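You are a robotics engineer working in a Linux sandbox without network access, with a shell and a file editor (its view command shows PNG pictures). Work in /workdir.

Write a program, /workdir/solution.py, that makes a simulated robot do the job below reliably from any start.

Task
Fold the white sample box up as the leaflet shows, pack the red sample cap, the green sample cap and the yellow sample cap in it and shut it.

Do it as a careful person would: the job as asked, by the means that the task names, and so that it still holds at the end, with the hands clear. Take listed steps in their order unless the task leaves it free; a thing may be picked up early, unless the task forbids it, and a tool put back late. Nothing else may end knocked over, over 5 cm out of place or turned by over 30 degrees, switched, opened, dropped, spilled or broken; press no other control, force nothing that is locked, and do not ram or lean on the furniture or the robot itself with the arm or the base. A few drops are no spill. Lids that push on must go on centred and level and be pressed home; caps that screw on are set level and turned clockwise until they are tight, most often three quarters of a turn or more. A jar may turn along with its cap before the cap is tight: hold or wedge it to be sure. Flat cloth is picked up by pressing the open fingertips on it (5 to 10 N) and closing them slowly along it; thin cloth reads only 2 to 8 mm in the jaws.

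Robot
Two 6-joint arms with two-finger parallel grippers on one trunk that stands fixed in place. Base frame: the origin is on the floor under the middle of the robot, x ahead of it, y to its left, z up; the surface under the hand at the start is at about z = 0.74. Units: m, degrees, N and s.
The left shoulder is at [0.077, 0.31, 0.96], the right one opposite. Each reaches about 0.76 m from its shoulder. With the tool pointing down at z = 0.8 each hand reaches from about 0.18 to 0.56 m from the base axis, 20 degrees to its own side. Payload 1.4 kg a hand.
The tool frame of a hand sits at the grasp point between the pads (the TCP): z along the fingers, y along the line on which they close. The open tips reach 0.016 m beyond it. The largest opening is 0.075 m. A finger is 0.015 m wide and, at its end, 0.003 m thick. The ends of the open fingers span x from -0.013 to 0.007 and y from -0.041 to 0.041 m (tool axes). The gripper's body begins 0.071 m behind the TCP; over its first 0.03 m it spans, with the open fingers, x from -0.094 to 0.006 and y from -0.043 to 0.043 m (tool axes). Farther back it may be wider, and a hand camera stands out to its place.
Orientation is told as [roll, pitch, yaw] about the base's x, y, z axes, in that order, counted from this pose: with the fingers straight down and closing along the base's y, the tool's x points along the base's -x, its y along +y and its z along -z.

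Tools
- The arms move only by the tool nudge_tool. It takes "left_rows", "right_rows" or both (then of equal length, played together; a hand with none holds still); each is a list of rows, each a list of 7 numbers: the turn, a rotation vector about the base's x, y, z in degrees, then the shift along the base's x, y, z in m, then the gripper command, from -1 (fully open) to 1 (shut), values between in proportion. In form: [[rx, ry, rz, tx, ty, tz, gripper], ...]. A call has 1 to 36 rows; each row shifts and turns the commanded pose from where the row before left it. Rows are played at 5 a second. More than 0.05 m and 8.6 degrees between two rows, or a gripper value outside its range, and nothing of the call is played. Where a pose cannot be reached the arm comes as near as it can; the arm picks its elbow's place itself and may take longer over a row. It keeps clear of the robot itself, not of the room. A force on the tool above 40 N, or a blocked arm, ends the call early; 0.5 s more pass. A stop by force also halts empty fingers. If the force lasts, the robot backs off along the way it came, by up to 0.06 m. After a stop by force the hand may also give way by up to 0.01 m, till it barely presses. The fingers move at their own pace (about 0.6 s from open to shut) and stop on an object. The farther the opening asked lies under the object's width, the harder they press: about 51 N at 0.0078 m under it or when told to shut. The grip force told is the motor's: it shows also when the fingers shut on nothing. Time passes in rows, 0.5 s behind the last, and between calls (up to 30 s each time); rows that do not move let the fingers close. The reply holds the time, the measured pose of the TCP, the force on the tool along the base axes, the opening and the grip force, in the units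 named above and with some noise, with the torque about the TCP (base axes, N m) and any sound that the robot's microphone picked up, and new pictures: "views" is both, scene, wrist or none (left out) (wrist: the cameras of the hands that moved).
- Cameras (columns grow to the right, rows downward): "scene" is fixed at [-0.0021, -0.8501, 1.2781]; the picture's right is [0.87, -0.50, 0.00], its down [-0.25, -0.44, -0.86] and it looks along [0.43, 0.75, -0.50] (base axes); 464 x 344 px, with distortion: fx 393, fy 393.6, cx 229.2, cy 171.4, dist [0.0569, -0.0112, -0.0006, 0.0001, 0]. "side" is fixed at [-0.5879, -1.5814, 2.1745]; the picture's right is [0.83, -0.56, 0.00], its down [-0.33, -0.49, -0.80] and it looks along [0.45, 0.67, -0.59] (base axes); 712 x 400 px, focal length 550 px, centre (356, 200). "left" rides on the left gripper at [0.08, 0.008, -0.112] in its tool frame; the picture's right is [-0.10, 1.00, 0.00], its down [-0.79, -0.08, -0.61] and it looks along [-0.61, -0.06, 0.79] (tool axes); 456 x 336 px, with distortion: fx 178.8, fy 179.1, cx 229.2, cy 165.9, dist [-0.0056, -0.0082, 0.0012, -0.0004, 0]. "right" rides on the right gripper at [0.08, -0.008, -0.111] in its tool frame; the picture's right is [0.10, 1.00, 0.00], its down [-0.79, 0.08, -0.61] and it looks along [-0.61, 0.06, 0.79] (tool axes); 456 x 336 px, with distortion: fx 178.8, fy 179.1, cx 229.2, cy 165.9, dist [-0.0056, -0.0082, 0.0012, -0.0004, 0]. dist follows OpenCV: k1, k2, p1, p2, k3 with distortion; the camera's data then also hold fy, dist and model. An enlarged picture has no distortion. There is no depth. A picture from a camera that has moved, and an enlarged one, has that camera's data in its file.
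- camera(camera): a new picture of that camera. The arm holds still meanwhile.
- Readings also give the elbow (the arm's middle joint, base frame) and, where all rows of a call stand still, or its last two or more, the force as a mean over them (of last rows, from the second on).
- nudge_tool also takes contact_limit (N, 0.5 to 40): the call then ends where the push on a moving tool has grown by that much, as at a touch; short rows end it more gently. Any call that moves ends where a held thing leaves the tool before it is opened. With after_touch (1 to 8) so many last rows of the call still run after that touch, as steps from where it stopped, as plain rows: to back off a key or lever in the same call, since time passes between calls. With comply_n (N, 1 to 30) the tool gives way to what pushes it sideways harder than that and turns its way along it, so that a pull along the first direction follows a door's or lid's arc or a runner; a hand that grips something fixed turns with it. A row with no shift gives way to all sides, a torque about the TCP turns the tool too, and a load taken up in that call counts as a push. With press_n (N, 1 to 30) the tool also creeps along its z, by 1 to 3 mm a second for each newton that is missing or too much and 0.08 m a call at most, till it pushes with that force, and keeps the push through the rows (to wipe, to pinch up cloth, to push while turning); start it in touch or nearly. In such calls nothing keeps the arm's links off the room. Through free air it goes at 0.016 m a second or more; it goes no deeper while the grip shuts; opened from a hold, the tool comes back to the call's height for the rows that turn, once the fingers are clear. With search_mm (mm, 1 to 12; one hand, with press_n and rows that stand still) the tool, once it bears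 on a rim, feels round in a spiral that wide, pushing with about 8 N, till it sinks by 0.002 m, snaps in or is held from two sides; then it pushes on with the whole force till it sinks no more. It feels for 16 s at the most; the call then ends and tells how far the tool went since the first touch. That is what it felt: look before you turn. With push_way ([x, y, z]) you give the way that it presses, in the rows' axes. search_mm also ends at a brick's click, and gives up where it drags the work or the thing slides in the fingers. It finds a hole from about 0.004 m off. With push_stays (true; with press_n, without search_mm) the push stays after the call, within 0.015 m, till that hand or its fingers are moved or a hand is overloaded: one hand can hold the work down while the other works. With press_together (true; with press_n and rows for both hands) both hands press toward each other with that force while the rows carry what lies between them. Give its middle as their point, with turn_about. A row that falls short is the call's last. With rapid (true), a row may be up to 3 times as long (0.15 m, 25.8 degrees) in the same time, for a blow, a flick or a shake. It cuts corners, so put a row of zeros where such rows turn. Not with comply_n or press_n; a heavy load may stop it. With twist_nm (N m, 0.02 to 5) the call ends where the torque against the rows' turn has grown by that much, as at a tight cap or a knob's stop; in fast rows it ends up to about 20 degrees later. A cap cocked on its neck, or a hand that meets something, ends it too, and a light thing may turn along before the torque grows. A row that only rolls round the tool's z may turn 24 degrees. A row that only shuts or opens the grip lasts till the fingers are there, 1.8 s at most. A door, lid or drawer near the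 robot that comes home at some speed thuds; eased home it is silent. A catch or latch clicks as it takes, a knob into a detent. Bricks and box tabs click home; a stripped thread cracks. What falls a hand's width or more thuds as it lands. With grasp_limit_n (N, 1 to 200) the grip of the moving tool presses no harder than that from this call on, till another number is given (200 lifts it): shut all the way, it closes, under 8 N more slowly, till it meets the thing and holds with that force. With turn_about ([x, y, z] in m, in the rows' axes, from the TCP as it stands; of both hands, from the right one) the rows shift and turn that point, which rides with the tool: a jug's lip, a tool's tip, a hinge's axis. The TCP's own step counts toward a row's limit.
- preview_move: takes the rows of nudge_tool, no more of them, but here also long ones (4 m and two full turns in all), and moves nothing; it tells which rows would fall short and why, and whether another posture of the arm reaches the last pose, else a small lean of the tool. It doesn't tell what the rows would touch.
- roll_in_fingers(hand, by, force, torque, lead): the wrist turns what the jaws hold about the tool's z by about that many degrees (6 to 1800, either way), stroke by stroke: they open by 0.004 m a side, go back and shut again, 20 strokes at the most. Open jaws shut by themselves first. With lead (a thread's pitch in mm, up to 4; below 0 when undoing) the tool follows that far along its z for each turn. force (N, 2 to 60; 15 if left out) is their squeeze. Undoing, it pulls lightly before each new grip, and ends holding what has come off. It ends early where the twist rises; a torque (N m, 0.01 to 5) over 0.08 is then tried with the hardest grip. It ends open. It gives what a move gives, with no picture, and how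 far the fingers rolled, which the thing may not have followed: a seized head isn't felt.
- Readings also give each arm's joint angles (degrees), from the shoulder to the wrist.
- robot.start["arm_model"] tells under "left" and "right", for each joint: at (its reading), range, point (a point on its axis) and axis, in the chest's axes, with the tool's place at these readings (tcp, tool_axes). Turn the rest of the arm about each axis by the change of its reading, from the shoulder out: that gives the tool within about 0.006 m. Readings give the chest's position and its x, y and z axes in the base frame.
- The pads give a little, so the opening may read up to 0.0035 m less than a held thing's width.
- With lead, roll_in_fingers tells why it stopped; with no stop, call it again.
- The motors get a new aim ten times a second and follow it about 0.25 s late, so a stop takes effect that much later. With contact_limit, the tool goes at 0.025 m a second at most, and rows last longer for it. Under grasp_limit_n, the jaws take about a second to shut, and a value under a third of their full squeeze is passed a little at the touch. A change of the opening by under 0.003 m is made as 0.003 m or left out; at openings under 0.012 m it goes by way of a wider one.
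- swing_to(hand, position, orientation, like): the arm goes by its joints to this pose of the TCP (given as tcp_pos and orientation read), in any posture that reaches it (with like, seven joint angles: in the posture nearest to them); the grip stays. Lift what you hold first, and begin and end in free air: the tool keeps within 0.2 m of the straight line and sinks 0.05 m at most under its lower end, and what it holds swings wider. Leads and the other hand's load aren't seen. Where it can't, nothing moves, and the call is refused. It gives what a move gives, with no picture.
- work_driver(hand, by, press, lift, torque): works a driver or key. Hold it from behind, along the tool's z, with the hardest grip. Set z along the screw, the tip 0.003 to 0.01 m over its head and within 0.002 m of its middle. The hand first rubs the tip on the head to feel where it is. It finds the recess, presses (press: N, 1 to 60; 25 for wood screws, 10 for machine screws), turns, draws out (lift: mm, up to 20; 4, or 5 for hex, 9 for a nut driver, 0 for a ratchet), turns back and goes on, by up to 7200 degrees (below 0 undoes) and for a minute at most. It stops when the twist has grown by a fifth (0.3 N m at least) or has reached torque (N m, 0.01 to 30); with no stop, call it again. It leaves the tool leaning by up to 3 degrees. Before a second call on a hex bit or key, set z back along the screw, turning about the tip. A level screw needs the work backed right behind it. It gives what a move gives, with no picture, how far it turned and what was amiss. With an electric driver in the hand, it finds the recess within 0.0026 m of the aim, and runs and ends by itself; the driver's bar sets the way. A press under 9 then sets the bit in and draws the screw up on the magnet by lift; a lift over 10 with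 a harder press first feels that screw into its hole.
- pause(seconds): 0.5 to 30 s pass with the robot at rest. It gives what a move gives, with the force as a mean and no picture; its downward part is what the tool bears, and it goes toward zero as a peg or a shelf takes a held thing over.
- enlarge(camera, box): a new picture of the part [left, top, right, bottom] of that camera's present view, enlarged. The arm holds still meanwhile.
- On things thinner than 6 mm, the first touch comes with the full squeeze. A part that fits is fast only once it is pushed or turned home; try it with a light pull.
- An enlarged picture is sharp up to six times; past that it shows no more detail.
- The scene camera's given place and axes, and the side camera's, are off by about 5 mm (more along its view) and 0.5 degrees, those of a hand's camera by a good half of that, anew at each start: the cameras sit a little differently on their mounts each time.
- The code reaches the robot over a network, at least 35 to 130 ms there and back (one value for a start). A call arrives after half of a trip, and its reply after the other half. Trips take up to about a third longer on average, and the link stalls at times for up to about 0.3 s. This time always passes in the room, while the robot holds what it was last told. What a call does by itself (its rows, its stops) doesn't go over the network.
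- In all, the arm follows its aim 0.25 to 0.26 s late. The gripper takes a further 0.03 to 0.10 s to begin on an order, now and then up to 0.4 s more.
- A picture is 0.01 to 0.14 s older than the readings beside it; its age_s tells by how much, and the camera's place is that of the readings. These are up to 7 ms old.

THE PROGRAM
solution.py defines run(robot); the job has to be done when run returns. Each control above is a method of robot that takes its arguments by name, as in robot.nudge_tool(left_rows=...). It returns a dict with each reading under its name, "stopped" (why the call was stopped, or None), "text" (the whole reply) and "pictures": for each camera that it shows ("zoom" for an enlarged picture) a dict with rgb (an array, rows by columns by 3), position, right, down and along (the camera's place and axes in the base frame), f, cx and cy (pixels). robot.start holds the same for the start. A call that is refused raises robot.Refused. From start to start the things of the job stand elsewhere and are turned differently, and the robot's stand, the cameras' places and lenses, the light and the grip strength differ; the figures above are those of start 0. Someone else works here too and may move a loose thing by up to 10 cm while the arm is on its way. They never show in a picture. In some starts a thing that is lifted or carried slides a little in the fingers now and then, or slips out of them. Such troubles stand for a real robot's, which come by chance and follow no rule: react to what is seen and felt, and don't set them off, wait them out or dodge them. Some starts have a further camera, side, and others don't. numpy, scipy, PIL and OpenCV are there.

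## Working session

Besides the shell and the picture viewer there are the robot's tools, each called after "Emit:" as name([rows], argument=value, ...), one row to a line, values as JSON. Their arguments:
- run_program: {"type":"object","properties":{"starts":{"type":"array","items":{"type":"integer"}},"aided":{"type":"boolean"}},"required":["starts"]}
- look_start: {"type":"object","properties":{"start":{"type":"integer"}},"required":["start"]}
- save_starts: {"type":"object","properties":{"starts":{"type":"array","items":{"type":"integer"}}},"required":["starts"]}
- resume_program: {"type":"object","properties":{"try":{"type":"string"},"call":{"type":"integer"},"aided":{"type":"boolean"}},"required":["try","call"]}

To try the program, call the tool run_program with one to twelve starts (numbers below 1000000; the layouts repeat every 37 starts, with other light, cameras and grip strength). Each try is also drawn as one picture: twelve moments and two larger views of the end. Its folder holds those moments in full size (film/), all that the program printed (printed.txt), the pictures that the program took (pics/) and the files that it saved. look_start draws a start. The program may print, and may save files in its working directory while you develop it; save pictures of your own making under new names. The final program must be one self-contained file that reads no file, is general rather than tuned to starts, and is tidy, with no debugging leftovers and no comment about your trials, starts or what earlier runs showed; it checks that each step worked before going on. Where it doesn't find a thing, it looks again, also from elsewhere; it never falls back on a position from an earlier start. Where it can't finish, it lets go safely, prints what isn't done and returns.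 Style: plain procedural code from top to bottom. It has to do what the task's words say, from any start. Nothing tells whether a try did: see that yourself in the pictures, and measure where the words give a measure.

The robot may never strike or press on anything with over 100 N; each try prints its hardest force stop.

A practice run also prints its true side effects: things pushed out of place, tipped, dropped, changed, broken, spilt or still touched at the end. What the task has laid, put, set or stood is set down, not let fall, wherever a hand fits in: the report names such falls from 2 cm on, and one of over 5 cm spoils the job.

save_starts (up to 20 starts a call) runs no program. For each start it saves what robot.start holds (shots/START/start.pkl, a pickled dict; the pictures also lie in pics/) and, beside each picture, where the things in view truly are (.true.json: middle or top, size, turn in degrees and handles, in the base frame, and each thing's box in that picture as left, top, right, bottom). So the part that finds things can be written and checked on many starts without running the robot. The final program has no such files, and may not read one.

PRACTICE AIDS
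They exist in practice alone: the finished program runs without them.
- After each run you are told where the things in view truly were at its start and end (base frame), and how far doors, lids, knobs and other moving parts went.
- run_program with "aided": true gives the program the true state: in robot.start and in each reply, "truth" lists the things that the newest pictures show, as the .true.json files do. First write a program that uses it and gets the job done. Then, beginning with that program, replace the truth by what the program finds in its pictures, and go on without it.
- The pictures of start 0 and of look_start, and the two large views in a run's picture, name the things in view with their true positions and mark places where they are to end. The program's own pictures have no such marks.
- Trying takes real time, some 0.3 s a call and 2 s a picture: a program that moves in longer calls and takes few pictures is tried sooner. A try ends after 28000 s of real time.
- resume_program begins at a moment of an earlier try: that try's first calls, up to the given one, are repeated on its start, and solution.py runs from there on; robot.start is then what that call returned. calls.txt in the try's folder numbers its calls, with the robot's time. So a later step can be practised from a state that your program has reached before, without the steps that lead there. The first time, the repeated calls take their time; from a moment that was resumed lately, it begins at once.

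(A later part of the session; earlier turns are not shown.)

```bash
cd /workdir; ls; ls src dev; wc -l src/*.py dev/lib.py dev/ops.py
```

```text
dev
pics
runs
shots
solution.py
src
start0
dev:
base.py
body.pkl
chk.py
e1.py
e10.py
e11.py
e12.py
e13.py
e14.py
e15.py
e2.py
e3.py
e4.py
e5.py
e6.py
e7.py
e8.py
e9.py
fit11.pkl
fit2.pkl
fit7.pkl
fitkp.py
geo.py
kin.py
lay.py
lib.py
mont.py
ops.py
t1.py
t2.py
t3.py
t4.py
t5.py
t6.py
t7.py
t8.py
top.npy
v0.py
v1.py
v2.py
v3.py
v4.py
v5.py
vis.py

src:
a_base.py
b_move.py
c_see.py
z_run.py
  180 src/a_base.py
  212 src/b_move.py
  431 src/c_see.py
   12 src/z_run.py
  146 dev/lib.py
  433 dev/ops.py
 1414 total
```

```bash
cd /workdir; cat src/a_base.py src/b_move.py
```

```text
"""Fold the mailer box as its leaflet shows, pack the three sample caps and shut the lid.

Lengths are in mm, angles in degrees and forces in N. The box frame has its origin under the middle of the box's
floor, y toward the lid and z up. The hand cameras fit a hinged model of the card to each picture; that gives the
box's place, its fold angles and the errors of the arms' readings. The arms are soft, so a wanted force is made by
commanding the pose that the joints' springs need for it.
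"""
from collections import namedtuple
from types import SimpleNamespace

import cv2
import numpy as np
from numpy.linalg import inv, norm
from scipy.spatial.transform import Rotation

HANDS = ('left', 'right')
X, Y, Z = np.eye(3)
TIP = 16 * Z
TABLE_Z = 740
POINTING_DOWN = np.diag([-1., 1, -1])
JOINTS = [0, 1, 3, 4, 5, 6]
STIFFNESS = np.array([80, 80, 80, 10, 10, 10]) * 1000.
CAP_RADIUS, CAP_HEIGHT = 29, 26
COLOURS = ('red', 'green', 'yellow')

S = SimpleNamespace()


class Mishap(Exception):
    """A move went wrong; the step can be tried again."""


class Failed(Exception):
    """The job can't be finished."""


# ---------------------------------------------------------------- geometry

def rot(v):
    return Rotation.from_rotvec(np.radians(np.asarray(v, float))).as_matrix()


def rotvec(R):
    return np.degrees(Rotation.from_matrix(R[:3, :3]).as_rotvec())


def frame(R=np.eye(3), p=(0, 0, 0)):
    T = np.eye(4)
    T[:3, :3], T[:3, 3] = R, p
    return T


def twist(x):
    return frame(rot(x[3:6]), x[:3])


def turn_about(point, v):
    R = rot(v)
    return frame(R, point - R @ point)


def flat_frame(x, y, yaw, z=TABLE_Z):
    return frame(rot(yaw * Z), (x, y, z))


def apply(T, P):
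    return np.asarray(P, float) @ T[:3, :3].T + T[:3, 3]


def vec(x=0, y=0, z=0):
    return np.array([x, y, z], float)


def unit(v):
    return v / np.maximum(norm(v, axis=-1, keepdims=True), 1e-9)


def cos_sin(a):
    return np.cos(np.radians(a)), np.sin(np.radians(a))


def wrap(a):
    return (a + 180) % 360 - 180


def other(h):
    return 'left' if h == 'right' else 'right'


# ---------------------------------------------------------------- the arms and their errors

def read_pose(h):
    R = Rotation.from_euler('xyz', S.reading[h + '_orientation'], degrees=True).as_matrix()
    return frame(R @ POINTING_DOWN, np.array(S.reading[h + '_tcp_pos']) * 1000)


def read_joints(h):
    return np.array(S.reading[h + '_joint angles'])[JOINTS]


def opening(h):
    return S.reading[h + '_gripper_width'] * 1000


def nearest_rotation(A):
    U, _, V = np.linalg.svd(A)
    return U @ V


def arm_model(start, h):
    m = start['arm_model'][h]
    chest = frame(nearest_rotation(np.array(start['chest axes']).T), np.array(start['chest position']) * 1000)
    tool = chest @ frame(nearest_rotation(np.array(m['tool_axes']).T), np.array(m['tcp']) * 1000)
    return SimpleNamespace(at=np.array(m['at'])[JOINTS], range=np.array(m['range'])[JOINTS], tool=tool,
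                           points=apply(chest, np.array(m['point'])[JOINTS] * 1000),
                           axes=unit(np.array(m['axis'])[JOINTS] @ chest[:3, :3].T))


def forward(h, q):
    """The tool's pose, and a point and the axis of each joint."""
    m = S.arm[h]
    T, points, axes = np.eye(4), np.zeros((6, 3)), np.zeros((6, 3))
    for i, R in enumerate(rot(m.axes * (q - m.at)[:, None])):
        points[i], axes[i] = apply(T, m.points[i]), T[:3, :3] @ m.axes[i]
        T = T @ frame(R, m.points[i] - R @ m.points[i])
    return T @ m.tool, points, axes


def inverse(h, T):
    """Joint angles for a pose, and by how much they miss it."""
    m = S.arm[h]
    d = T[:3, 3] - m.points[0]
    q = np.array([np.degrees(np.arctan2(d[1], d[0])) * m.axes[0, 2], 45, 85, 40, 90, 0])
    for _ in range(50):
        now, points, axes = forward(h, q)
        e = np.r_[T[:3, 3] - now[:3, 3], 200 * np.radians(rotvec(T @ inv(now)))]
        if norm(e) < 0.05:
            break
        J = np.c_[np.cross(axes, now[:3, 3] - points), 200 * axes].T
        dq = np.degrees(np.linalg.solve(J.T @ J + 10 * np.eye(6), J.T @ e))
        q = np.clip(q + dq * min(1, 20 / np.abs(dq).max()), *m.range.T)
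    return q, norm(e)


# The estimate holds the box's x, y, yaw and z, and for each arm: joint offsets, joint scale errors, the error of
# its base, and what is left over at the hand in its present posture.
ARM_PART = {'left': slice(4, 28), 'right': slice(28, 52)}
ARM_SPREAD = np.array([1, 1, 1.5, 2, 2, 3] + [0.5] * 6 + [2.5, 2.5, 2.5, 0.4, 1, 0.3] + [1.2] * 3 + [0.4] * 3)


def box_frame(x=None):
    return flat_frame(*(S.estimate if x is None else x)[:4])


def true_pose(h, T, q, x=None):
    e = (S.estimate if x is None else x)[ARM_PART[h]]
    base = frame(p=S.arm[h].points[0])
    return (base @ twist(e[12:18]) @ inv(base) @ forward(h, q + e[:6] + e[6:12] * np.radians(q))[0]
            @ inv(forward(h, q)[0]) @ T @ twist(e[18:]))


def hand_in_box(h):
    return inv(box_frame()) @ true_pose(h, read_pose(h), read_joints(h))


def where(h, at=TIP):
    return apply(hand_in_box(h), at)


def hand_parts(w):
    """Convex parts of a hand in its tool frame: the fingers, then the body."""
    tip = [(7, 0, 16), (-6, 0, 16), (7, 3, 16), (-6, 3, 16)]
    middle = [(7, 0, -12), (7, 8, -12), (-32, 0, -12), (-32, 8, -12)]
    root = [(7, 0, -64), (7, 29, -64), (-96, 0, -55), (-96, 12, -55)]
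    fingers = [(np.array(p, float) + w / 2 * Y) * [1, s, 1] for p in (tip + middle, middle + root) for s in (1, -1)]
    return fingers + [np.array([(x, y, z) for x in (8, -96) for y in (-46, 46) for z in (-60, -150)], float)]


CAMERA_BODY = np.array([(x, y, z) for x in (68, 110) for y in (-24, 24) for z in (-102, -140)], float)

# ---------------------------------------------------------------- motion

# An aim puts the tool's point `at` on P with the orientation R (box frame), the jaws at w, pushing with F.
Aim = namedtuple('Aim', 'P R w F at', defaults=(0, vec(), TIP))


def pointing(camera, *leans):
    """Fingers down with the camera toward that azimuth of the box; then the body leans toward (x, y), pair by pair."""
    R = rot((camera + 180) * Z) @ POINTING_DOWN
    for x, y in leans:
        R = rot((-y, x, 0)) @ R
    return R


def fingertip(R, toward, w):
    """The tip of the finger that lies toward the given direction."""
    return TIP + np.sign(R[:, 1] @ toward) * w / 2 * Y


def shifted(a, d):
    return a._replace(P=a.P + d, F=vec())


def wanted_pose(a):
    return box_frame() @ frame(a.R, a.P - a.R @ a.at)


def in_reach(h, a):
    q, miss = inverse(h, wanted_pose(a))
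    return miss < 1 and q[2] > 32 and np.abs(q[:, None] - S.arm[h].range).min() > 4


def eased(h, a, also=(), most=30):
    """The aim's orientation, leant toward the shoulder as far as the reach asks."""
    d = unit((apply(inv(box_frame()), S.arm[h].points[0]) - a.P) * [1, 1, 0])
    for lean in np.arange(0, most + 1, 3):
        R = rot(lean * np.cross(Z, d)) @ a.R
        if all(in_reach(h, a._replace(P=P, R=R)) for P in (a.P, *also)):
            break
    return R


def command(h, a):
    """The pose to command for an aim, and the jaws' opening."""
    B, T = box_frame(), wanted_pose(a)
    q, _ = inverse(h, T)
    T = T @ inv(true_pose(h, T, q)) @ T
    now, points, axes = forward(h, q)
    give = np.cross(axes, apply(now, a.at) - points) @ B[:3, :3] @ a.F / STIFFNESS
    T = forward(h, q + np.degrees(give))[0] @ inv(now) @ T
    return frame(p=S.bias[h][:3]) @ turn_about(apply(T, a.at), S.bias[h][3:]) @ T, a.w


def call(name, **arguments):
    try:
        reply = getattr(S.robot, name)(**arguments)
    except S.robot.Refused as refusal:
        raise Mishap(str(refusal))
    if 'left_tcp_pos' in reply:
        S.reading = reply
    S.clicks += sum(str(v).count('click') for k, v in reply.items() if 'sound' in k or 'heard' in k)
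    return reply


def steps_to(h, goals, step, turn):
    out, last = [], S.sent[h][0]
    for T, w in goals:
        d, v = T[:3, 3] - last[:3, 3], rotvec(T @ inv(last))
        n = max(1, int(np.ceil(max(norm(d) / step, norm(v) / turn) - 1e-6)))
        out += [(frame(rot(v * i / n) @ last[:3, :3], last[:3, 3] + d * i / n), w) for i in range(1, n + 1)]
        last = T
    return out


def play(goals, step=20, turn=8, wait=0, **options):
    """Send commanded poses as rows, the hands in step with each other."""
    paths = {h: steps_to(h, G, step, turn) for h, G in goals.items()}
    n = max(map(len, paths.values())) + wait
    for first in range(0, n, 36):
        rows = {}
        for h, path in paths.items():
            rows[h + '_rows'] = []
            for i in range(first, min(n, first + 36)):
                (T, w), last = path[min(i, len(path) - 1)], S.sent[h][0]
                row = *rotvec(T @ inv(last)), *(T - last)[:3, 3] / 1000, np.clip(1 - w / 37.5, -1, 1)
                rows[h + '_rows'].append([float(v) for v in row])
                S.sent[h] = T, w
        reply = call('nudge_tool', **rows, **options)
        if reply.get('stopped'):
            for h in paths:
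                S.sent[h] = read_pose(h), S.sent[h][1]
            raise Mishap(reply['stopped'])


def move(h, *aims, steady=True, **options):
    """Move one hand through its aims. A hand that holds the box down answers the push, and the box follows it."""
    goals, o = {h: [command(h, a) for a in aims]}, other(h)
    if S.holding[o] and steady:
        goals[o] = [holding_command(o, -0.8 * aims[-1].F)]
    play(goals, **options)
    if S.holding[o]:
        now = apply(box_frame(), where(o))
        S.estimate[:2] += (now - S.held_at)[:2]
        S.held_at = now


def learn(h, a, gain=1., most=60):
    """Take the hand's lag behind an aim into its later commands."""
    T, B = hand_in_box(h), box_frame()[:3, :3]
    e = a.P - apply(T, a.at)
    S.bias[h] = S.bias[h] + gain * np.r_[B @ e, B @ rotvec(a.R @ T[:3, :3].T)]
    S.bias[h][:3] *= min(1, most / max(norm(S.bias[h][:3]), 1e-6))
    S.bias[h][3:] = np.clip(S.bias[h][3:], -12, 12)
    return norm(e)


def forget(h):
    S.bias[h] = np.zeros(6)


def settle(h, a, times=2, step=15):
    for i in range(times):
        move(h, a, step=step, wait=1)
        miss = learn(h, a, 0.7 if i else 1)
        if miss > 25:
            raise Mishap('the %s hand is held up' % h)
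        if miss < 1.5:
            break


def trace(h, aims, gain=0.7, most=40, step=15, limit=28, **options):
    for a in aims:
        move(h, a, step=step, turn=5, wait=1, **options)
        if learn(h, a, gain, most) > limit:
            raise Mishap('the %s hand is held up' % h)


def lowest(T):
    return apply(T, np.vstack(hand_parts(40) + [CAMERA_BODY]))[:, 2].min() - S.estimate[3]


def travel(h, a, clear=75):
    """Go through free air by the joints, with the hand kept above everything on the table."""
    forget(h)
    start, (goal, w) = S.sent[h][0], command(h, a)
    q0, q1 = inverse(h, start)[0], inverse(h, goal)[0]
    n = int(max(np.abs(q1 - q0).max() / 7, norm((goal - start)[:3, 3]) / 35)) + 1
    path = [start]
    for t in np.arange(1, n) / n:
        path.append(frame(forward(h, q0 + t * (q1 - q0))[0][:3, :3], start[:3, 3] + t * (goal - start)[:3, 3]))
    path = [frame(p=max(0, clear - lowest(T)) * Z) @ T for T in path + [goal]]
    play({h: [(T, w) for T in path + [goal]]}, step=40, turn=8.4, wait=1)


def from_table(P, R):
    """An aim given in the robot's base frame, with heights above the table."""
    B = inv(box_frame())
    return Aim(apply(B, P + S.estimate[3] * Z), B[:3, :3] @ R)


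def park(h, clear=75):
    release(h)
    a = from_table(vec(280, 380 if h == 'left' else -380, 200), POINTING_DOWN)
    if norm(where(h) - a.P) > 30:
        travel(h, a._replace(w=75), clear)


def holding_command(h, side=vec()):
    a = S.holding[h]
    rest = command(h, a._replace(F=vec()))[0]
    for share in np.arange(1, 0.3, -0.05):
        out = command(h, a._replace(F=side * [1, 1, 0] + share * a.F))
        if norm((out[0] - rest)[:3, 3]) < 115:
            break
    return out


def hold(h, P, R, force=18):
    """Press the card down on the table with the shut fingertips."""
    if S.holding[h] and norm(S.holding[h].P - P) < 1:
        return
    release(h)
    a = Aim(P, eased(h, Aim(P, R), [P + 70 * Z]), F=-force * Z)
    travel(h, shifted(a, 70 * Z))
    look(h)
    move(h, shifted(a, 8 * Z), step=25)
    move(h, a._replace(F=-2 * Z), step=4, wait=1)
    S.holding[h] = a
    play({h: [holding_command(h)]}, step=25, wait=1)
    S.held_at = apply(box_frame(), where(h))


def release(h):
    a, S.holding[h] = S.holding[h], None
    if a:
        move(h, shifted(a, 0), shifted(a, 85 * Z), step=25)


def back_off():
    """Stop pushing, let go, and lift both hands straight up."""
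    S.holding = dict.fromkeys(HANDS)
    for h in HANDS:
        T, w = read_pose(h), opening(h)
        if w > 1 and S.reading[h + '_grasp_force'] > 3:
            w = min(75, w + 18)
        forget(h)
        try:
            play({h: [(T, w)]}, step=30, wait=3, grasp_limit_n=200)
            play({h: [(frame(p=max(0, 120 - lowest(T)) * Z) @ T, w)]}, step=15)
        except Mishap as trouble:
            print('While backing off:', trouble)
```

```bash
cd /workdir; cat src/c_see.py src/z_run.py
```

```text
# ---------------------------------------------------------------- the card

def panel(parent, corners, folds, cuts=()):
    """A convex panel of the flat card; its first edge is its hinge. `cuts` are further edges: start, end, outward."""
    V = np.array(corners, float)
    E = np.roll(V, -1, 0) - V
    N = unit(E[:, ::-1] * [1, -1])
    N *= np.sign(((V - V.mean(0)) * N).sum(1))[:, None]
    edges = [(V[i], E[i], N[i], i in folds) for i in range(len(V))]
    edges += [(np.array(a), np.subtract(b, a), n, False) for a, b, n in cuts]
    rim = []
    for start, e, n, fold in edges:
        k = max(1, int(norm(e) / 5))
        rim += [(*(start + e * (j + 0.5) / k), *n, fold) for j in range(k)]
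    return SimpleNamespace(parent=parent, corners=V, normals=N, offsets=(V * N).sum(1), rim=np.array(rim),
                           axis=np.cross(vec(*-N[0]), Z), hinge=vec(*V[0], 1.5))


def band(parent, half, y0, y1, folds, end=None, cuts=()):
    return panel(parent, [(-half, y0), (half, y0), (end or half, y1), (-(end or half), y1)], folds, cuts)


def card_model():
    slots = [((x, -84.5 + 2.4 * s), (x + 36, -84.5 + 2.4 * s), (0, -s)) for x in (-65.5, 29.5) for s in (1, -1)]
    tabs = [((x, -200), (x + 34, -200), (0, -1)) for x in (-64, 30)]
    card = {'floor': band(None, 86.4, -91.6, 91.6, (0, 1, 2, 3), cuts=slots),
            'front': band('floor', 88, -91.6, -142.6, (0, 2)),
            'top': band('front', 83.5, -142.6, -149.6, (0, 2)),
            'inner': band('top', 83.5, -149.6, -197, (0,), 82, tabs),
            'back': band('floor', 87, 91.6, 142.6, (0, 2)),
            'lid': band('back', 82, 142.6, 316, (0, 1, 2, 3)),
            'flap': band('lid', 77, 316, 359, (0,), 66)}
    inner = card['inner']
    inner.rim = inner.rim[(inner.rim[:, 1] != -197) | (np.abs(np.abs(inner.rim[:, 0]) - 47) > 19)]
    for s in (1, -1):
        def ear(t, end):
            corners = [(89.7, 88.2), (136.1, 88.2), (136.1, 127), (126, end), (89.7, end)]
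            return panel(('side', s), np.multiply(corners, (s, t)), (0,))
        wing = [(82, 146), (82, 309), (125.5, 292), (125.5, 196.5), (116, 175), (103, 159), (93, 151.5)]
        side = [(86.4, -88.2), (86.4, 88.2), (138, 88.2), (138, -88.2)]
        card['side', s] = panel('floor', np.multiply(side, (s, 1)), (0, 1, 3))
        card['ear', s, -1], card['ear', s, 1] = ear(-1, 147), ear(1, 145.5)
        card['wing', s] = panel('lid', np.multiply(wing, (s, 1)), (0,))
    return card


CARD = card_model()
PANELS = list(CARD)
HINGES = PANELS[1:]


def carried_by(name):
    """The panel and all that hang on it."""
    return [name] + [k for n in HINGES if CARD[n].parent == name for k in carried_by(n)]


def panel_frames(angles):
    F = {'floor': np.eye(4)}
    for n in HINGES:
        F[n] = F[CARD[n].parent] @ turn_about(CARD[n].hinge, CARD[n].axis * angles[n])
    return F


def card_corners(angles):
    F = panel_frames(angles)
    return [apply(F[n], np.c_[p.corners, np.full(len(p.corners), 1.5)]) for n, p in CARD.items()]


def first_hit(F, eye, P, own, grow):
    """How far along the rays from the eye to P (1 at P) another panel is met."""
    nearest = np.full(len(P), np.inf)
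    for j, (n, p) in enumerate(CARD.items()):
        e, D = apply(inv(F[n]), eye), (P - eye) @ F[n][:3, :3]
        t = (1.5 - e[2]) / np.where(np.abs(D[:, 2]) < 1e-6, 1e-6, D[:, 2])
        inside = ((e[:2] + t[:, None] * D[:, :2]) @ p.normals.T < p.offsets + grow).all(1)
        nearest = np.where(inside & (t > 0) & (own != j), np.minimum(nearest, t), nearest)
    return nearest


def outline(view, C, angles, leave_out=()):
    """Points on the rims of the white faces that a camera at C sees against the table or a brown cut edge."""
    F, eye, rows = panel_frames(angles), C[:3, 3], []
    for j, (n, p) in enumerate(CARD.items()):
        if n not in leave_out:
            e, k = apply(inv(F[n]), eye), len(p.rim)
            up = np.sign(e[2] - 1.5)
            P, N = np.c_[p.rim[:, :2], np.full(k, 1.5 + 1.5 * up)], np.c_[p.rim[:, 2:4], np.zeros(k)]
            out = unit(np.cross(np.cross(N, Z), e - P))
            out *= np.sign((out * N).sum(1))[:, None]
            rows.append(np.c_[apply(F[n], P), apply(F[n], P - 2 * up * Z), out @ F[n][:3, :3].T, np.full(k, j),
                              p.rim[:, 4], -3 * up * out[:, 2], 45 * (out * N).sum(1)])
    A = np.vstack(rows)
    Q = apply(inv(C), A[:, :3])
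    A = A[(Q[:, 2] > 20) & (np.abs(Q[:, :2]).max(1) < 1.6 * Q[:, 2]) & (sample(view.hidden, project(view, Q), 1) < 0.01)]
    P, middle, out, (own, fold, cut_width, face_width) = A[:, :3], A[:, 3:6], A[:, 6:9], A[:, 9:].T
    far = norm(P - eye, axis=1)
    pixel = far / view.f
    seen = (first_hit(F, eye, P, own, 1) > 1 - 2.5 / far) & (face_width > 3 * pixel)
    free = np.isinf(first_hit(F, eye, P + 3 * out * pixel[:, None], own, 1))
    cut = (fold == 0) & (cut_width > 1.2 * pixel) & (first_hit(F, eye, middle, own, 0.3) > 1 - 1 / far)
    ok = seen & (free | cut)
    P, out = P[ok], out[ok]
    Q = apply(inv(C), P)
    U = project(view, Q)
    D = np.stack([(project(view, Q + 0.01 * r) - U) / 0.01 for r in C[:3, :3]], -1)
    across = unit(np.einsum('nij,nj->ni', D, np.cross(out, P - eye))[:, ::-1] * [1, -1])
    across *= np.sign(np.einsum('ni,nij,nj->n', across, D, out))[:, None]
    return SimpleNamespace(P=P, U=U, across=across, gradient=np.einsum('ni,nij->nj', across, D), frames=F,
                           panel=own[ok].astype(int), noise=np.hypot(0.6, (0.5 + 0.5 * fold[ok]) / pixel[ok]))


# ---------------------------------------------------------------- pictures

def project(view, Q):
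    z = np.maximum(Q[..., 2], 1e-6)
    x, y = np.clip(Q[..., 0] / z, -1.9, 1.9), np.clip(Q[..., 1] / z, -1.9, 1.9)
    k1, k2, p1, p2, k3 = view.dist
    r = x * x + y * y
    return np.stack([view.f * (x * k + 2 * p1 * x * y + p2 * (r + 2 * x * x)) + view.cx,
                     view.fy * (y * k + p1 * (r + 2 * y * y) + 2 * p2 * x * y) + view.cy], -1)


def sample(image, U, outside=0):
    V = U.reshape(-1, 2).astype(np.float32)
    grid = np.vstack([V, np.zeros((1000 - len(V) % 1000, 2), np.float32)]).reshape(-1, 1000, 2)
    values = cv2.remap(image.astype(np.float32), grid, None, cv2.INTER_LINEAR, borderValue=outside)
    return values.ravel()[:len(V)].reshape(U.shape[:-1])


def peak_shift(profile, i):
    k = np.arange(len(i))
    i = np.clip(i, 1, profile.shape[1] - 2)
    a, b, c = profile[k, i - 1], profile[k, i], profile[k, i + 1]
    return np.clip(0.5 * (a - c) / np.minimum(a - 2 * b + c, -1e-6), -1, 1)


def make_view(h, picture):
    """A picture split into what tells white card from brown table, with the robot's own parts masked."""
    rgb = cv2.GaussianBlur(picture['rgb'].astype(np.float32), (0, 0), 0.6)
    R, G, B = rgb.transpose(2, 0, 1)
    warm, off = (R - B) / (R + B + 20), np.abs(G - (R + B) / 2)
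    brown = (warm > 0.19) & (warm < 0.6) & (off < 0.2 * (R - B))
    ratio = np.median(B[brown] / R[brown]) if brown.sum() > 500 else 0.45
    view = SimpleNamespace(h=h, T=read_pose(h), q=read_joints(h), w=opening(h), rgb=rgb, warm=warm, brown=brown,
                           white=B - ratio * R, pale=(np.abs(warm - 0.02) < 0.14) & (off < 0.08 * G + 4) & (G > 85),
                           f=picture['f'], fy=picture.get('fy', picture['f']), cx=picture['cx'], cy=picture['cy'],
                           dist=picture.get('dist', np.zeros(5)))
    if h not in S.mount:
        axes = nearest_rotation(np.array([picture[k] for k in ('right', 'down', 'along')]).T)
        S.mount[h] = inv(view.T) @ frame(axes, np.array(picture['position']) * 1000)
    if view.w > 50 and len(S.mounts_seen[h]) < 5:
        S.mounts_seen[h].append(fit_mount(view))
        places, weights = zip(*S.mounts_seen[h])
        S.mount[h][:3, 3] = np.average(places, 0, np.array(weights) ** 8 + 1e-9)
    o = other(h)
    T, points, _ = forward(o, read_joints(o))
    cube = 40 * np.array([(x, y, z) for x in (1, -1) for y in (1, -1) for z in (1, -1)])
    wrist = apply(T, (-44, 0, -150))
    links = [np.vstack([a + cube, b + cube]) for a, b in ((wrist, points[3]), (points[3], points[2]))]
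    theirs = [apply(T, P) for P in hand_parts(opening(o)) + [CAMERA_BODY]] + links
    mask = np.zeros(R.shape, np.uint8)
    for P in hand_parts(view.w) + [apply(inv(view.T), P) for P in theirs]:
        Q = apply(inv(S.mount[h]), P)
        Q = Q[Q[:, 2] > 3]
        if len(Q) > 2:
            cv2.fillConvexPoly(mask, cv2.convexHull(project(view, Q).round().astype(np.int32)), 1)
    view.hidden = cv2.dilate(mask, np.ones((5, 5), np.uint8)).astype(np.float32)
    return view


def take_view(h):
    return make_view(h, call('camera', camera=h)['pictures'][h])


def camera_pose(view, x=None):
    return true_pose(view.h, view.T, view.q, x) @ S.mount[view.h]


def fit_mount(view):
    """Where the camera truly sits on its hand, from the outline of the open fingers; and how well that fits."""
    zi, zo = np.arange(14, -21, -3.), np.arange(14, -29, -3.)
    inner = np.c_[np.interp(-zi, [-14, -8, 20], [-7, -13, -38.4]), np.interp(-zi, [-14, 0, 20], [0.3, 0.6, 1.8]), zi]
    outer = np.c_[6 + 0 * zo, np.interp(-zo, [-14, -8, 11, 28], [2.8, 4, 7.3, 14.3]), zo]
    P = np.vstack([inner, outer, (6, 1.2, 14.9)]) + view.w / 2 * Y
    along = np.array([(0.68, 0, 0.73)] * len(zi) + [(0, -0.25, 0.97)] * len(zo) + [Y])
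    out = np.array([-Y] * len(zi) + [Y] * len(zo) + [Z])
    P, along, out = [np.vstack([A, A * [1, -1, 1]]) for A in (P, along, out)]
    M, x = S.mount[view.h], vec()

    def pixels(x, P):
        return project(view, apply(inv(M), P) - x)

    for reach in (10, 7, 4, 3, 3):
        U, t = pixels(x, P), np.arange(-reach, reach + 0.1, 0.5)
        n = unit((pixels(x, P + along) - U)[:, ::-1] * [1, -1])
        n *= np.sign(((pixels(x, P + out) - U) * n).sum(1))[:, None]
        deep, inside, outside = [sample(view.rgb[..., 0], U[:, None] + (t + d)[:, None] * n[:, None])
                                 for d in (-2, -0.8, 0.8)]
        rise = (outside - inside) * (deep < 115)
        r = t[rise.argmax(1)] + 0.5 * peak_shift(rise, rise.argmax(1))
        J, d = np.stack([((pixels(x + e, P) - U) * n).sum(1) for e in np.eye(3)], 1), vec()
        for scale in (0.5, 0.3, 0.2, 0.15):
            w = np.clip(rise.max(1) / 25, 0, 1) ** 2 / (1 + ((r - J @ d) / (scale * reach)) ** 2)
            d = np.linalg.solve(J.T @ (J * w[:, None]) + 0.01 * np.eye(3), J.T @ (w * r) - 0.01 * x)
        x = x + d
    return apply(M, x), (np.abs(r - J @ d) < 0.7).mean()


def find_edges(view, o, spread):
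    """For each outline point: how far across the outline a step from white to brown lies, and how clear it is."""
    t = np.arange(-np.ceil(2.5 * spread.max()) - 2, np.ceil(2.5 * spread.max()) + 2.5)
    G = o.U[:, None] + t[:, None] * o.across[:, None]
    white, warm, t = sample(view.white, G), sample(view.warm, G), t[2:-2]
    drop, inside = white[:, 1:-3] - white[:, 3:-1], np.minimum(warm[:, :-4], warm[:, 1:-3])
    tint = np.clip((np.maximum(warm[:, 3:-1], warm[:, 4:]) - inside) / 0.08, 0, 1)
    clear = np.clip(5 * drop / (np.maximum(white[:, :-4], white[:, 1:-3]).clip(0) + 25), 0, 1) * tint
    clear *= (inside < 0.17) & (sample(view.hidden, G, 1)[:, 2:-2] < 0.01) & (np.abs(t) <= 2.5 * spread[:, None] + 0.5)
    clear[:, 1:-1] *= (drop[:, 1:-1] >= drop[:, :-2]) & (drop[:, 1:-1] > drop[:, 2:])
    clear[:, [0, -1]] = 0
    i = (clear * np.exp(-0.5 * (t / (1.6 * spread[:, None])) ** 2)).argmax(1)
    return t[i] + peak_shift(drop, i), clear[np.arange(len(i)), i]


def fit_card(view, C0, cov, angles0, doubt, leave_out=()):
    """Refine the camera's pose in the box frame, and the doubtful hinge angles, on the card's edges."""
    free = [n for n in HINGES if doubt[n] > 0 and n not in leave_out]
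    moves = np.array([[p in carried_by(n) for n in free] for p in PANELS], float)
    prior = np.diag([0.] * 6 + [doubt[n] ** -2. for n in free])
    prior[:6, :6] = inv(cov)
    x, unsure = np.zeros(len(prior)), inv(prior)
    fit = SimpleNamespace(C=C0, angles=angles0, hits=0, share=0)
    for turn in range(10):
        o = outline(view, fit.C, fit.angles, leave_out)
        if len(o.P) < 10:
            return SimpleNamespace(hits=0, share=0)
        swings = [np.cross(o.frames[n][:3, :3] @ CARD[n].axis, o.P - apply(o.frames[n], CARD[n].hinge)) for n in free]
        J = np.column_stack([-o.gradient, np.radians(np.cross(o.gradient, o.P - fit.C[:3, 3]))]
                            + [np.radians((s * o.gradient).sum(1)) * moves[o.panel, i] for i, s in enumerate(swings)])
        spread = np.clip(np.sqrt(np.einsum('ni,ij,nj->n', J, unsure, J)), 1.2, 9)
        r, clear = find_edges(view, o, spread)
        d = np.zeros(len(x))
        for scale in (1, 0.7, 0.5, 0.35, 0.35):
            w = clear / (6 * o.noise ** 2) / (1 + ((r - J @ d) / np.maximum(scale * spread, 1.5 * o.noise)) ** 2) ** 2
            post = inv(J.T @ (J * w[:, None]) + prior)
            d = post @ (J.T @ (w * r) - prior @ x)
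        x, unsure = x + d, 0.25 * unsure + post
        hit = (clear > 0.15) & (np.abs(r - J @ d) < 2.2 * o.noise)
        fit = SimpleNamespace(C=frame(rot(x[3:6]) @ C0[:3, :3], C0[:3, 3] + x[:3]), shift=x[:6], cov=post[:6, :6],
                              angles={**angles0, **{n: angles0[n] + a for n, a in zip(free, x[6:])}},
                              doubt=dict(zip(free, np.sqrt(np.diag(post))[6:])), hits=hit.sum(), share=hit.mean(),
                              hit=hit, outline=o)
        if turn >= 3 and np.abs(J @ d).max() < 0.3 and spread.max() < 2.5:
            break
    return fit


def scan_hinge(view, C, name, leave_out):
    """The angle of a hinge, out of all it may have, that fits the picture best."""
    angles = np.arange(*S.unknown[name], 2.5)
    scores = -np.minimum(((angles - S.angle[name]) / 12) ** 2, 3)
    for i, a in enumerate(angles):
        o = outline(view, C, {**S.angle, name: a}, leave_out)
        if len(o.P):
            r, clear = find_edges(view, o, np.full(len(o.P), 1.4))
            scores[i] += (np.minimum(2 * clear, 1) * np.exp(-0.5 * (r / (o.noise + 1)) ** 2) - 0.35).sum()
    rivals = scores[np.abs(angles - angles[scores.argmax()]) > 15]
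    return angles[scores.argmax()], scores.max() - (rivals.max() if len(rivals) else -np.inf)


def expect(name, angle, doubt=3, anywhere=None):
    """Note what a hinge should have come to; `anywhere` is the range in which to search for it."""
    S.angle[name], S.doubt[name] = angle, doubt
    if anywhere:
        S.unknown[name] = anywhere


def may_have_moved(mm, degrees):
    S.cov[:3, :3] += np.diag([mm, mm, degrees]) ** 2


def predicted_camera(view):
    """The camera's pose in the box frame, how it depends on the estimate, and the estimate's covariance."""
    part = ARM_PART[view.h]
    rest = np.arange(part.stop - 6, part.stop)
    x, cov = S.estimate.copy(), S.cov.copy()
    x[rest], cov[rest], cov[:, rest] = 0, 0, 0
    cov[rest, rest] = ARM_SPREAD[-6:] ** 2
    C, H = inv(box_frame(x)) @ camera_pose(view, x), np.zeros((6, len(x)))
    for i in [0, 1, 2, 3, *range(part.start, part.stop)]:
        y = x + 0.05 * np.eye(len(x))[i]
        D = inv(box_frame(y)) @ camera_pose(view, y)
        H[:, i] = np.r_[(D - C)[:3, 3], rotvec(D @ inv(C))] / 0.05
    return C, H, x, cov


def fits(fit):
    return fit.hits >= 30 and fit.share > 0.62


def absorb(view):
    """Update the box, the hinges and the arm's errors from a view. False if the card isn't where it was expected."""
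    C, H, x, cov = predicted_camera(view)
    V = H @ cov @ H.T

    def unknown():
        return [k for n in S.unknown for k in carried_by(n)]

    fit = fit_card(view, C, V, S.angle, S.doubt, unknown())
    if not fits(fit):
        return False
    if S.unknown:
        for name in [n for n in HINGES if n in S.unknown]:
            others = [k for n in S.unknown if n != name for k in carried_by(n)]
            if name not in others:
                angle, margin = scan_hinge(view, fit.C, name, others)
                if margin > 3.5:
                    expect(name, angle)
                    del S.unknown[name]
        again = fit_card(view, C, V, S.angle, S.doubt, unknown())
        fit = again if fits(again) else fit
    gain = cov @ H.T @ inv(V)
    S.estimate, S.cov = x + gain @ fit.shift, cov + gain @ (fit.cov - V) @ gain.T
    S.angle = dict(fit.angles)
    S.doubt.update({n: max(d, 1.) for n, d in fit.doubt.items()})
    for h in HANDS:
        if S.holding[h]:
            S.held_at = apply(box_frame(), where(h))
    return True


GRID_X, GRID_Y, CELL = np.arange(60, 900, 5.), np.arange(-850, 600, 5.), 5.
GRID = np.stack(np.meshgrid(GRID_X, GRID_Y, indexing='ij'), -1)


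def from_above(view, image):
    """A picture laid on the table's plane; zero where the view shows nothing of it."""
    Q = apply(inv(camera_pose(view)), np.dstack([GRID, np.full(GRID.shape[:2], S.estimate[3])]))
    U = project(view, Q)
    good = (Q[..., 2] > 20) & (np.abs(Q[..., :2]).max(-1) < 1.6 * Q[..., 2]) & (norm(Q, axis=-1) < 720)
    return sample(image, U) * good * (sample(view.hidden, U, 1) < 0.01)


def draw(polygons, origin, shape):
    mask = np.zeros(shape, np.uint8)
    for P in polygons:
        cv2.fillConvexPoly(mask, ((P[:, :2] - origin)[:, ::-1] / CELL * 16).round().astype(np.int32), 1, shift=4)
    return mask


def grown(mask, mm):
    return cv2.distanceTransform((mask == 0).astype(np.uint8), cv2.DIST_L2, 5) * CELL <= mm


def search(view, yaws):
    """Look for the box anywhere in a view, by its shape against the table, and take the place that fits best."""
    seen = from_above(view, view.pale * 1. - view.brown).astype(np.float32)
    seen = np.pad(seen, 80)
    eye = apply(inv(box_frame()), camera_pose(view)[:3, 3])
    shadow = [eye + (P - eye) * eye[2] / np.maximum(eye[2] - P[:, 2:], 0.4 * eye[2]) for P in card_corners(S.angle)]
    found = []
    for yaw in yaws:
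        inside = draw([P @ rot(yaw * Z).T for P in shadow], -400, (161, 161)) > 0
        shape = 0.25 * inside + 0.75 * (inside & grown(~inside, 25)) - (grown(inside, 25) & ~inside)
        score = cv2.matchTemplate(seen, shape.astype(np.float32), cv2.TM_CCORR)
        found.append((score.max(), *GRID[np.unravel_index(score.argmax(), score.shape)], yaw))
    before, tried = (S.estimate.copy(), S.cov.copy()), []
    S.cov[:3], S.cov[:, :3] = 0, 0
    may_have_moved(12, 3)
    for _, *place in sorted(found, reverse=True):
        if len(tried) < 4 and all(abs(wrap(place[2] - t[2][2])) > 12 for t in tried):
            S.estimate[:3] = place
            C, H, _, cov = predicted_camera(view)
            fit = fit_card(view, C, H @ cov @ H.T, S.angle, S.doubt, [k for n in S.unknown for k in carried_by(n)])
            tried.append((fits(fit), fit.hits * fit.share, place))
    good, score, S.estimate[:3] = max(tried)
    if good and score > 60 and absorb(view):
        return True
    S.estimate, S.cov = before
    return False


def look(h):
    """See the box with one hand's camera; search for it if it has been moved."""
    view = take_view(h)
    may_have_moved(3, 1)
    for wider in range(2):
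        if absorb(view):
            return view
        may_have_moved(12, 4)
    if search(view, S.estimate[2] + np.arange(-40, 41, 5)):
        raise Mishap('the box has moved')
    raise Mishap('the %s camera does not see the box where it was' % h)


def colour_mask(view, colour):
    R, G, B = view.rgb.transpose(2, 0, 1)
    mask = {'red': (R > 40) & (R - G > 0.42 * R) & (np.abs(G - B) < 0.22 * (R - B)),
            'green': (G > 25) & (G - R > 0.3 * G) & (G - B > 0.2 * G),
            'yellow': (R > 50) & (G - B > 0.52 * R) & (G > 0.66 * R) & (G < 1.1 * R)}[colour]
    return cv2.morphologyEx((mask & (view.hidden == 0)).astype(np.uint8), cv2.MORPH_CLOSE, np.ones((3, 3), np.uint8))


def find_cap(view, colour):
    """The middle of an upright cap of that colour on the table, from the rays that graze it, and how much is seen."""
    C, best = camera_pose(view), (None, 0)
    K = np.array([[view.f, 0, view.cx], [0, view.fy, view.cy], [0, 0, 1]])
    covered = cv2.dilate(view.hidden, np.ones((5, 5), np.uint8))
    for contour in cv2.findContours(colour_mask(view, colour), cv2.RETR_EXTERNAL, cv2.CHAIN_APPROX_NONE)[0]:
        U = contour[:, 0].astype(float)
        U = U[(sample(covered, U + 2, 1) + sample(covered, U - 2, 1)) < 0.01]
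        if len(U) < 20:
            continue
        rays = np.c_[cv2.undistortPoints(U[:, None], K, np.array(view.dist, float))[:, 0], np.ones(len(U))] @ C[:3, :3].T
        if rays[:, 2].max() > -0.2:
            continue
        low, high = [(C[:3, 3] + rays * (S.estimate[3] + z - C[2, 3]) / rays[:, 2:])[:, :2] for z in (1, CAP_HEIGHT)]
        middle = (low + high).mean(0) / 2
        pixel = norm(vec(*middle, S.estimate[3]) - C[:3, 3]) / view.f
        for scale in (20, 20, 12, 8, 5, 3, 2, 2, 2, 2):
            t = np.clip(((middle - low) * (high - low)).sum(1) / (((high - low) ** 2).sum(1) + 1e-6), 0, 1)
            d = low + t[:, None] * (high - low) - middle
            r, n = norm(d, axis=1) - CAP_RADIUS + 0.5 * pixel, unit(d)
            w = 1 / (1 + (r / scale) ** 2) ** 2
            middle = middle + np.linalg.solve(n.T @ (n * w[:, None]) + 0.5 * np.eye(2), n.T @ (w * r))
        near = np.abs(r) < 1.5 + 1.2 * pixel
        share = len(np.unique(np.arctan2(*n[near].T) // (np.pi / 12))) / 24
        if near.mean() > 0.45 and pixel < 4.2 and middle[0] > S.edge and share > best[1]:
            best = middle, share
    return best

def begin(robot):
    S.__dict__.clear()
    S.robot, S.reading, S.clicks = robot, robot.start, 0
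    S.arm = {h: arm_model(robot.start, h) for h in HANDS}
    S.sent = {h: (read_pose(h), 75) for h in HANDS}
    S.bias = {h: np.zeros(6) for h in HANDS}
    S.holding, S.held_at = dict.fromkeys(HANDS), None
    S.mount, S.mounts_seen = {}, {h: [] for h in HANDS}
    S.estimate = np.r_[400, 0, 180, TABLE_Z, np.zeros(48)].astype(float)
    S.cov = np.diag(np.r_[100, 100, 30, 6, ARM_SPREAD, ARM_SPREAD] ** 2)
    S.angle, S.doubt, S.unknown = dict.fromkeys(HINGES, 0.), dict.fromkeys(HINGES, 0.), {}
    S.edge, S.table, S.caps = 0, None, {}
```

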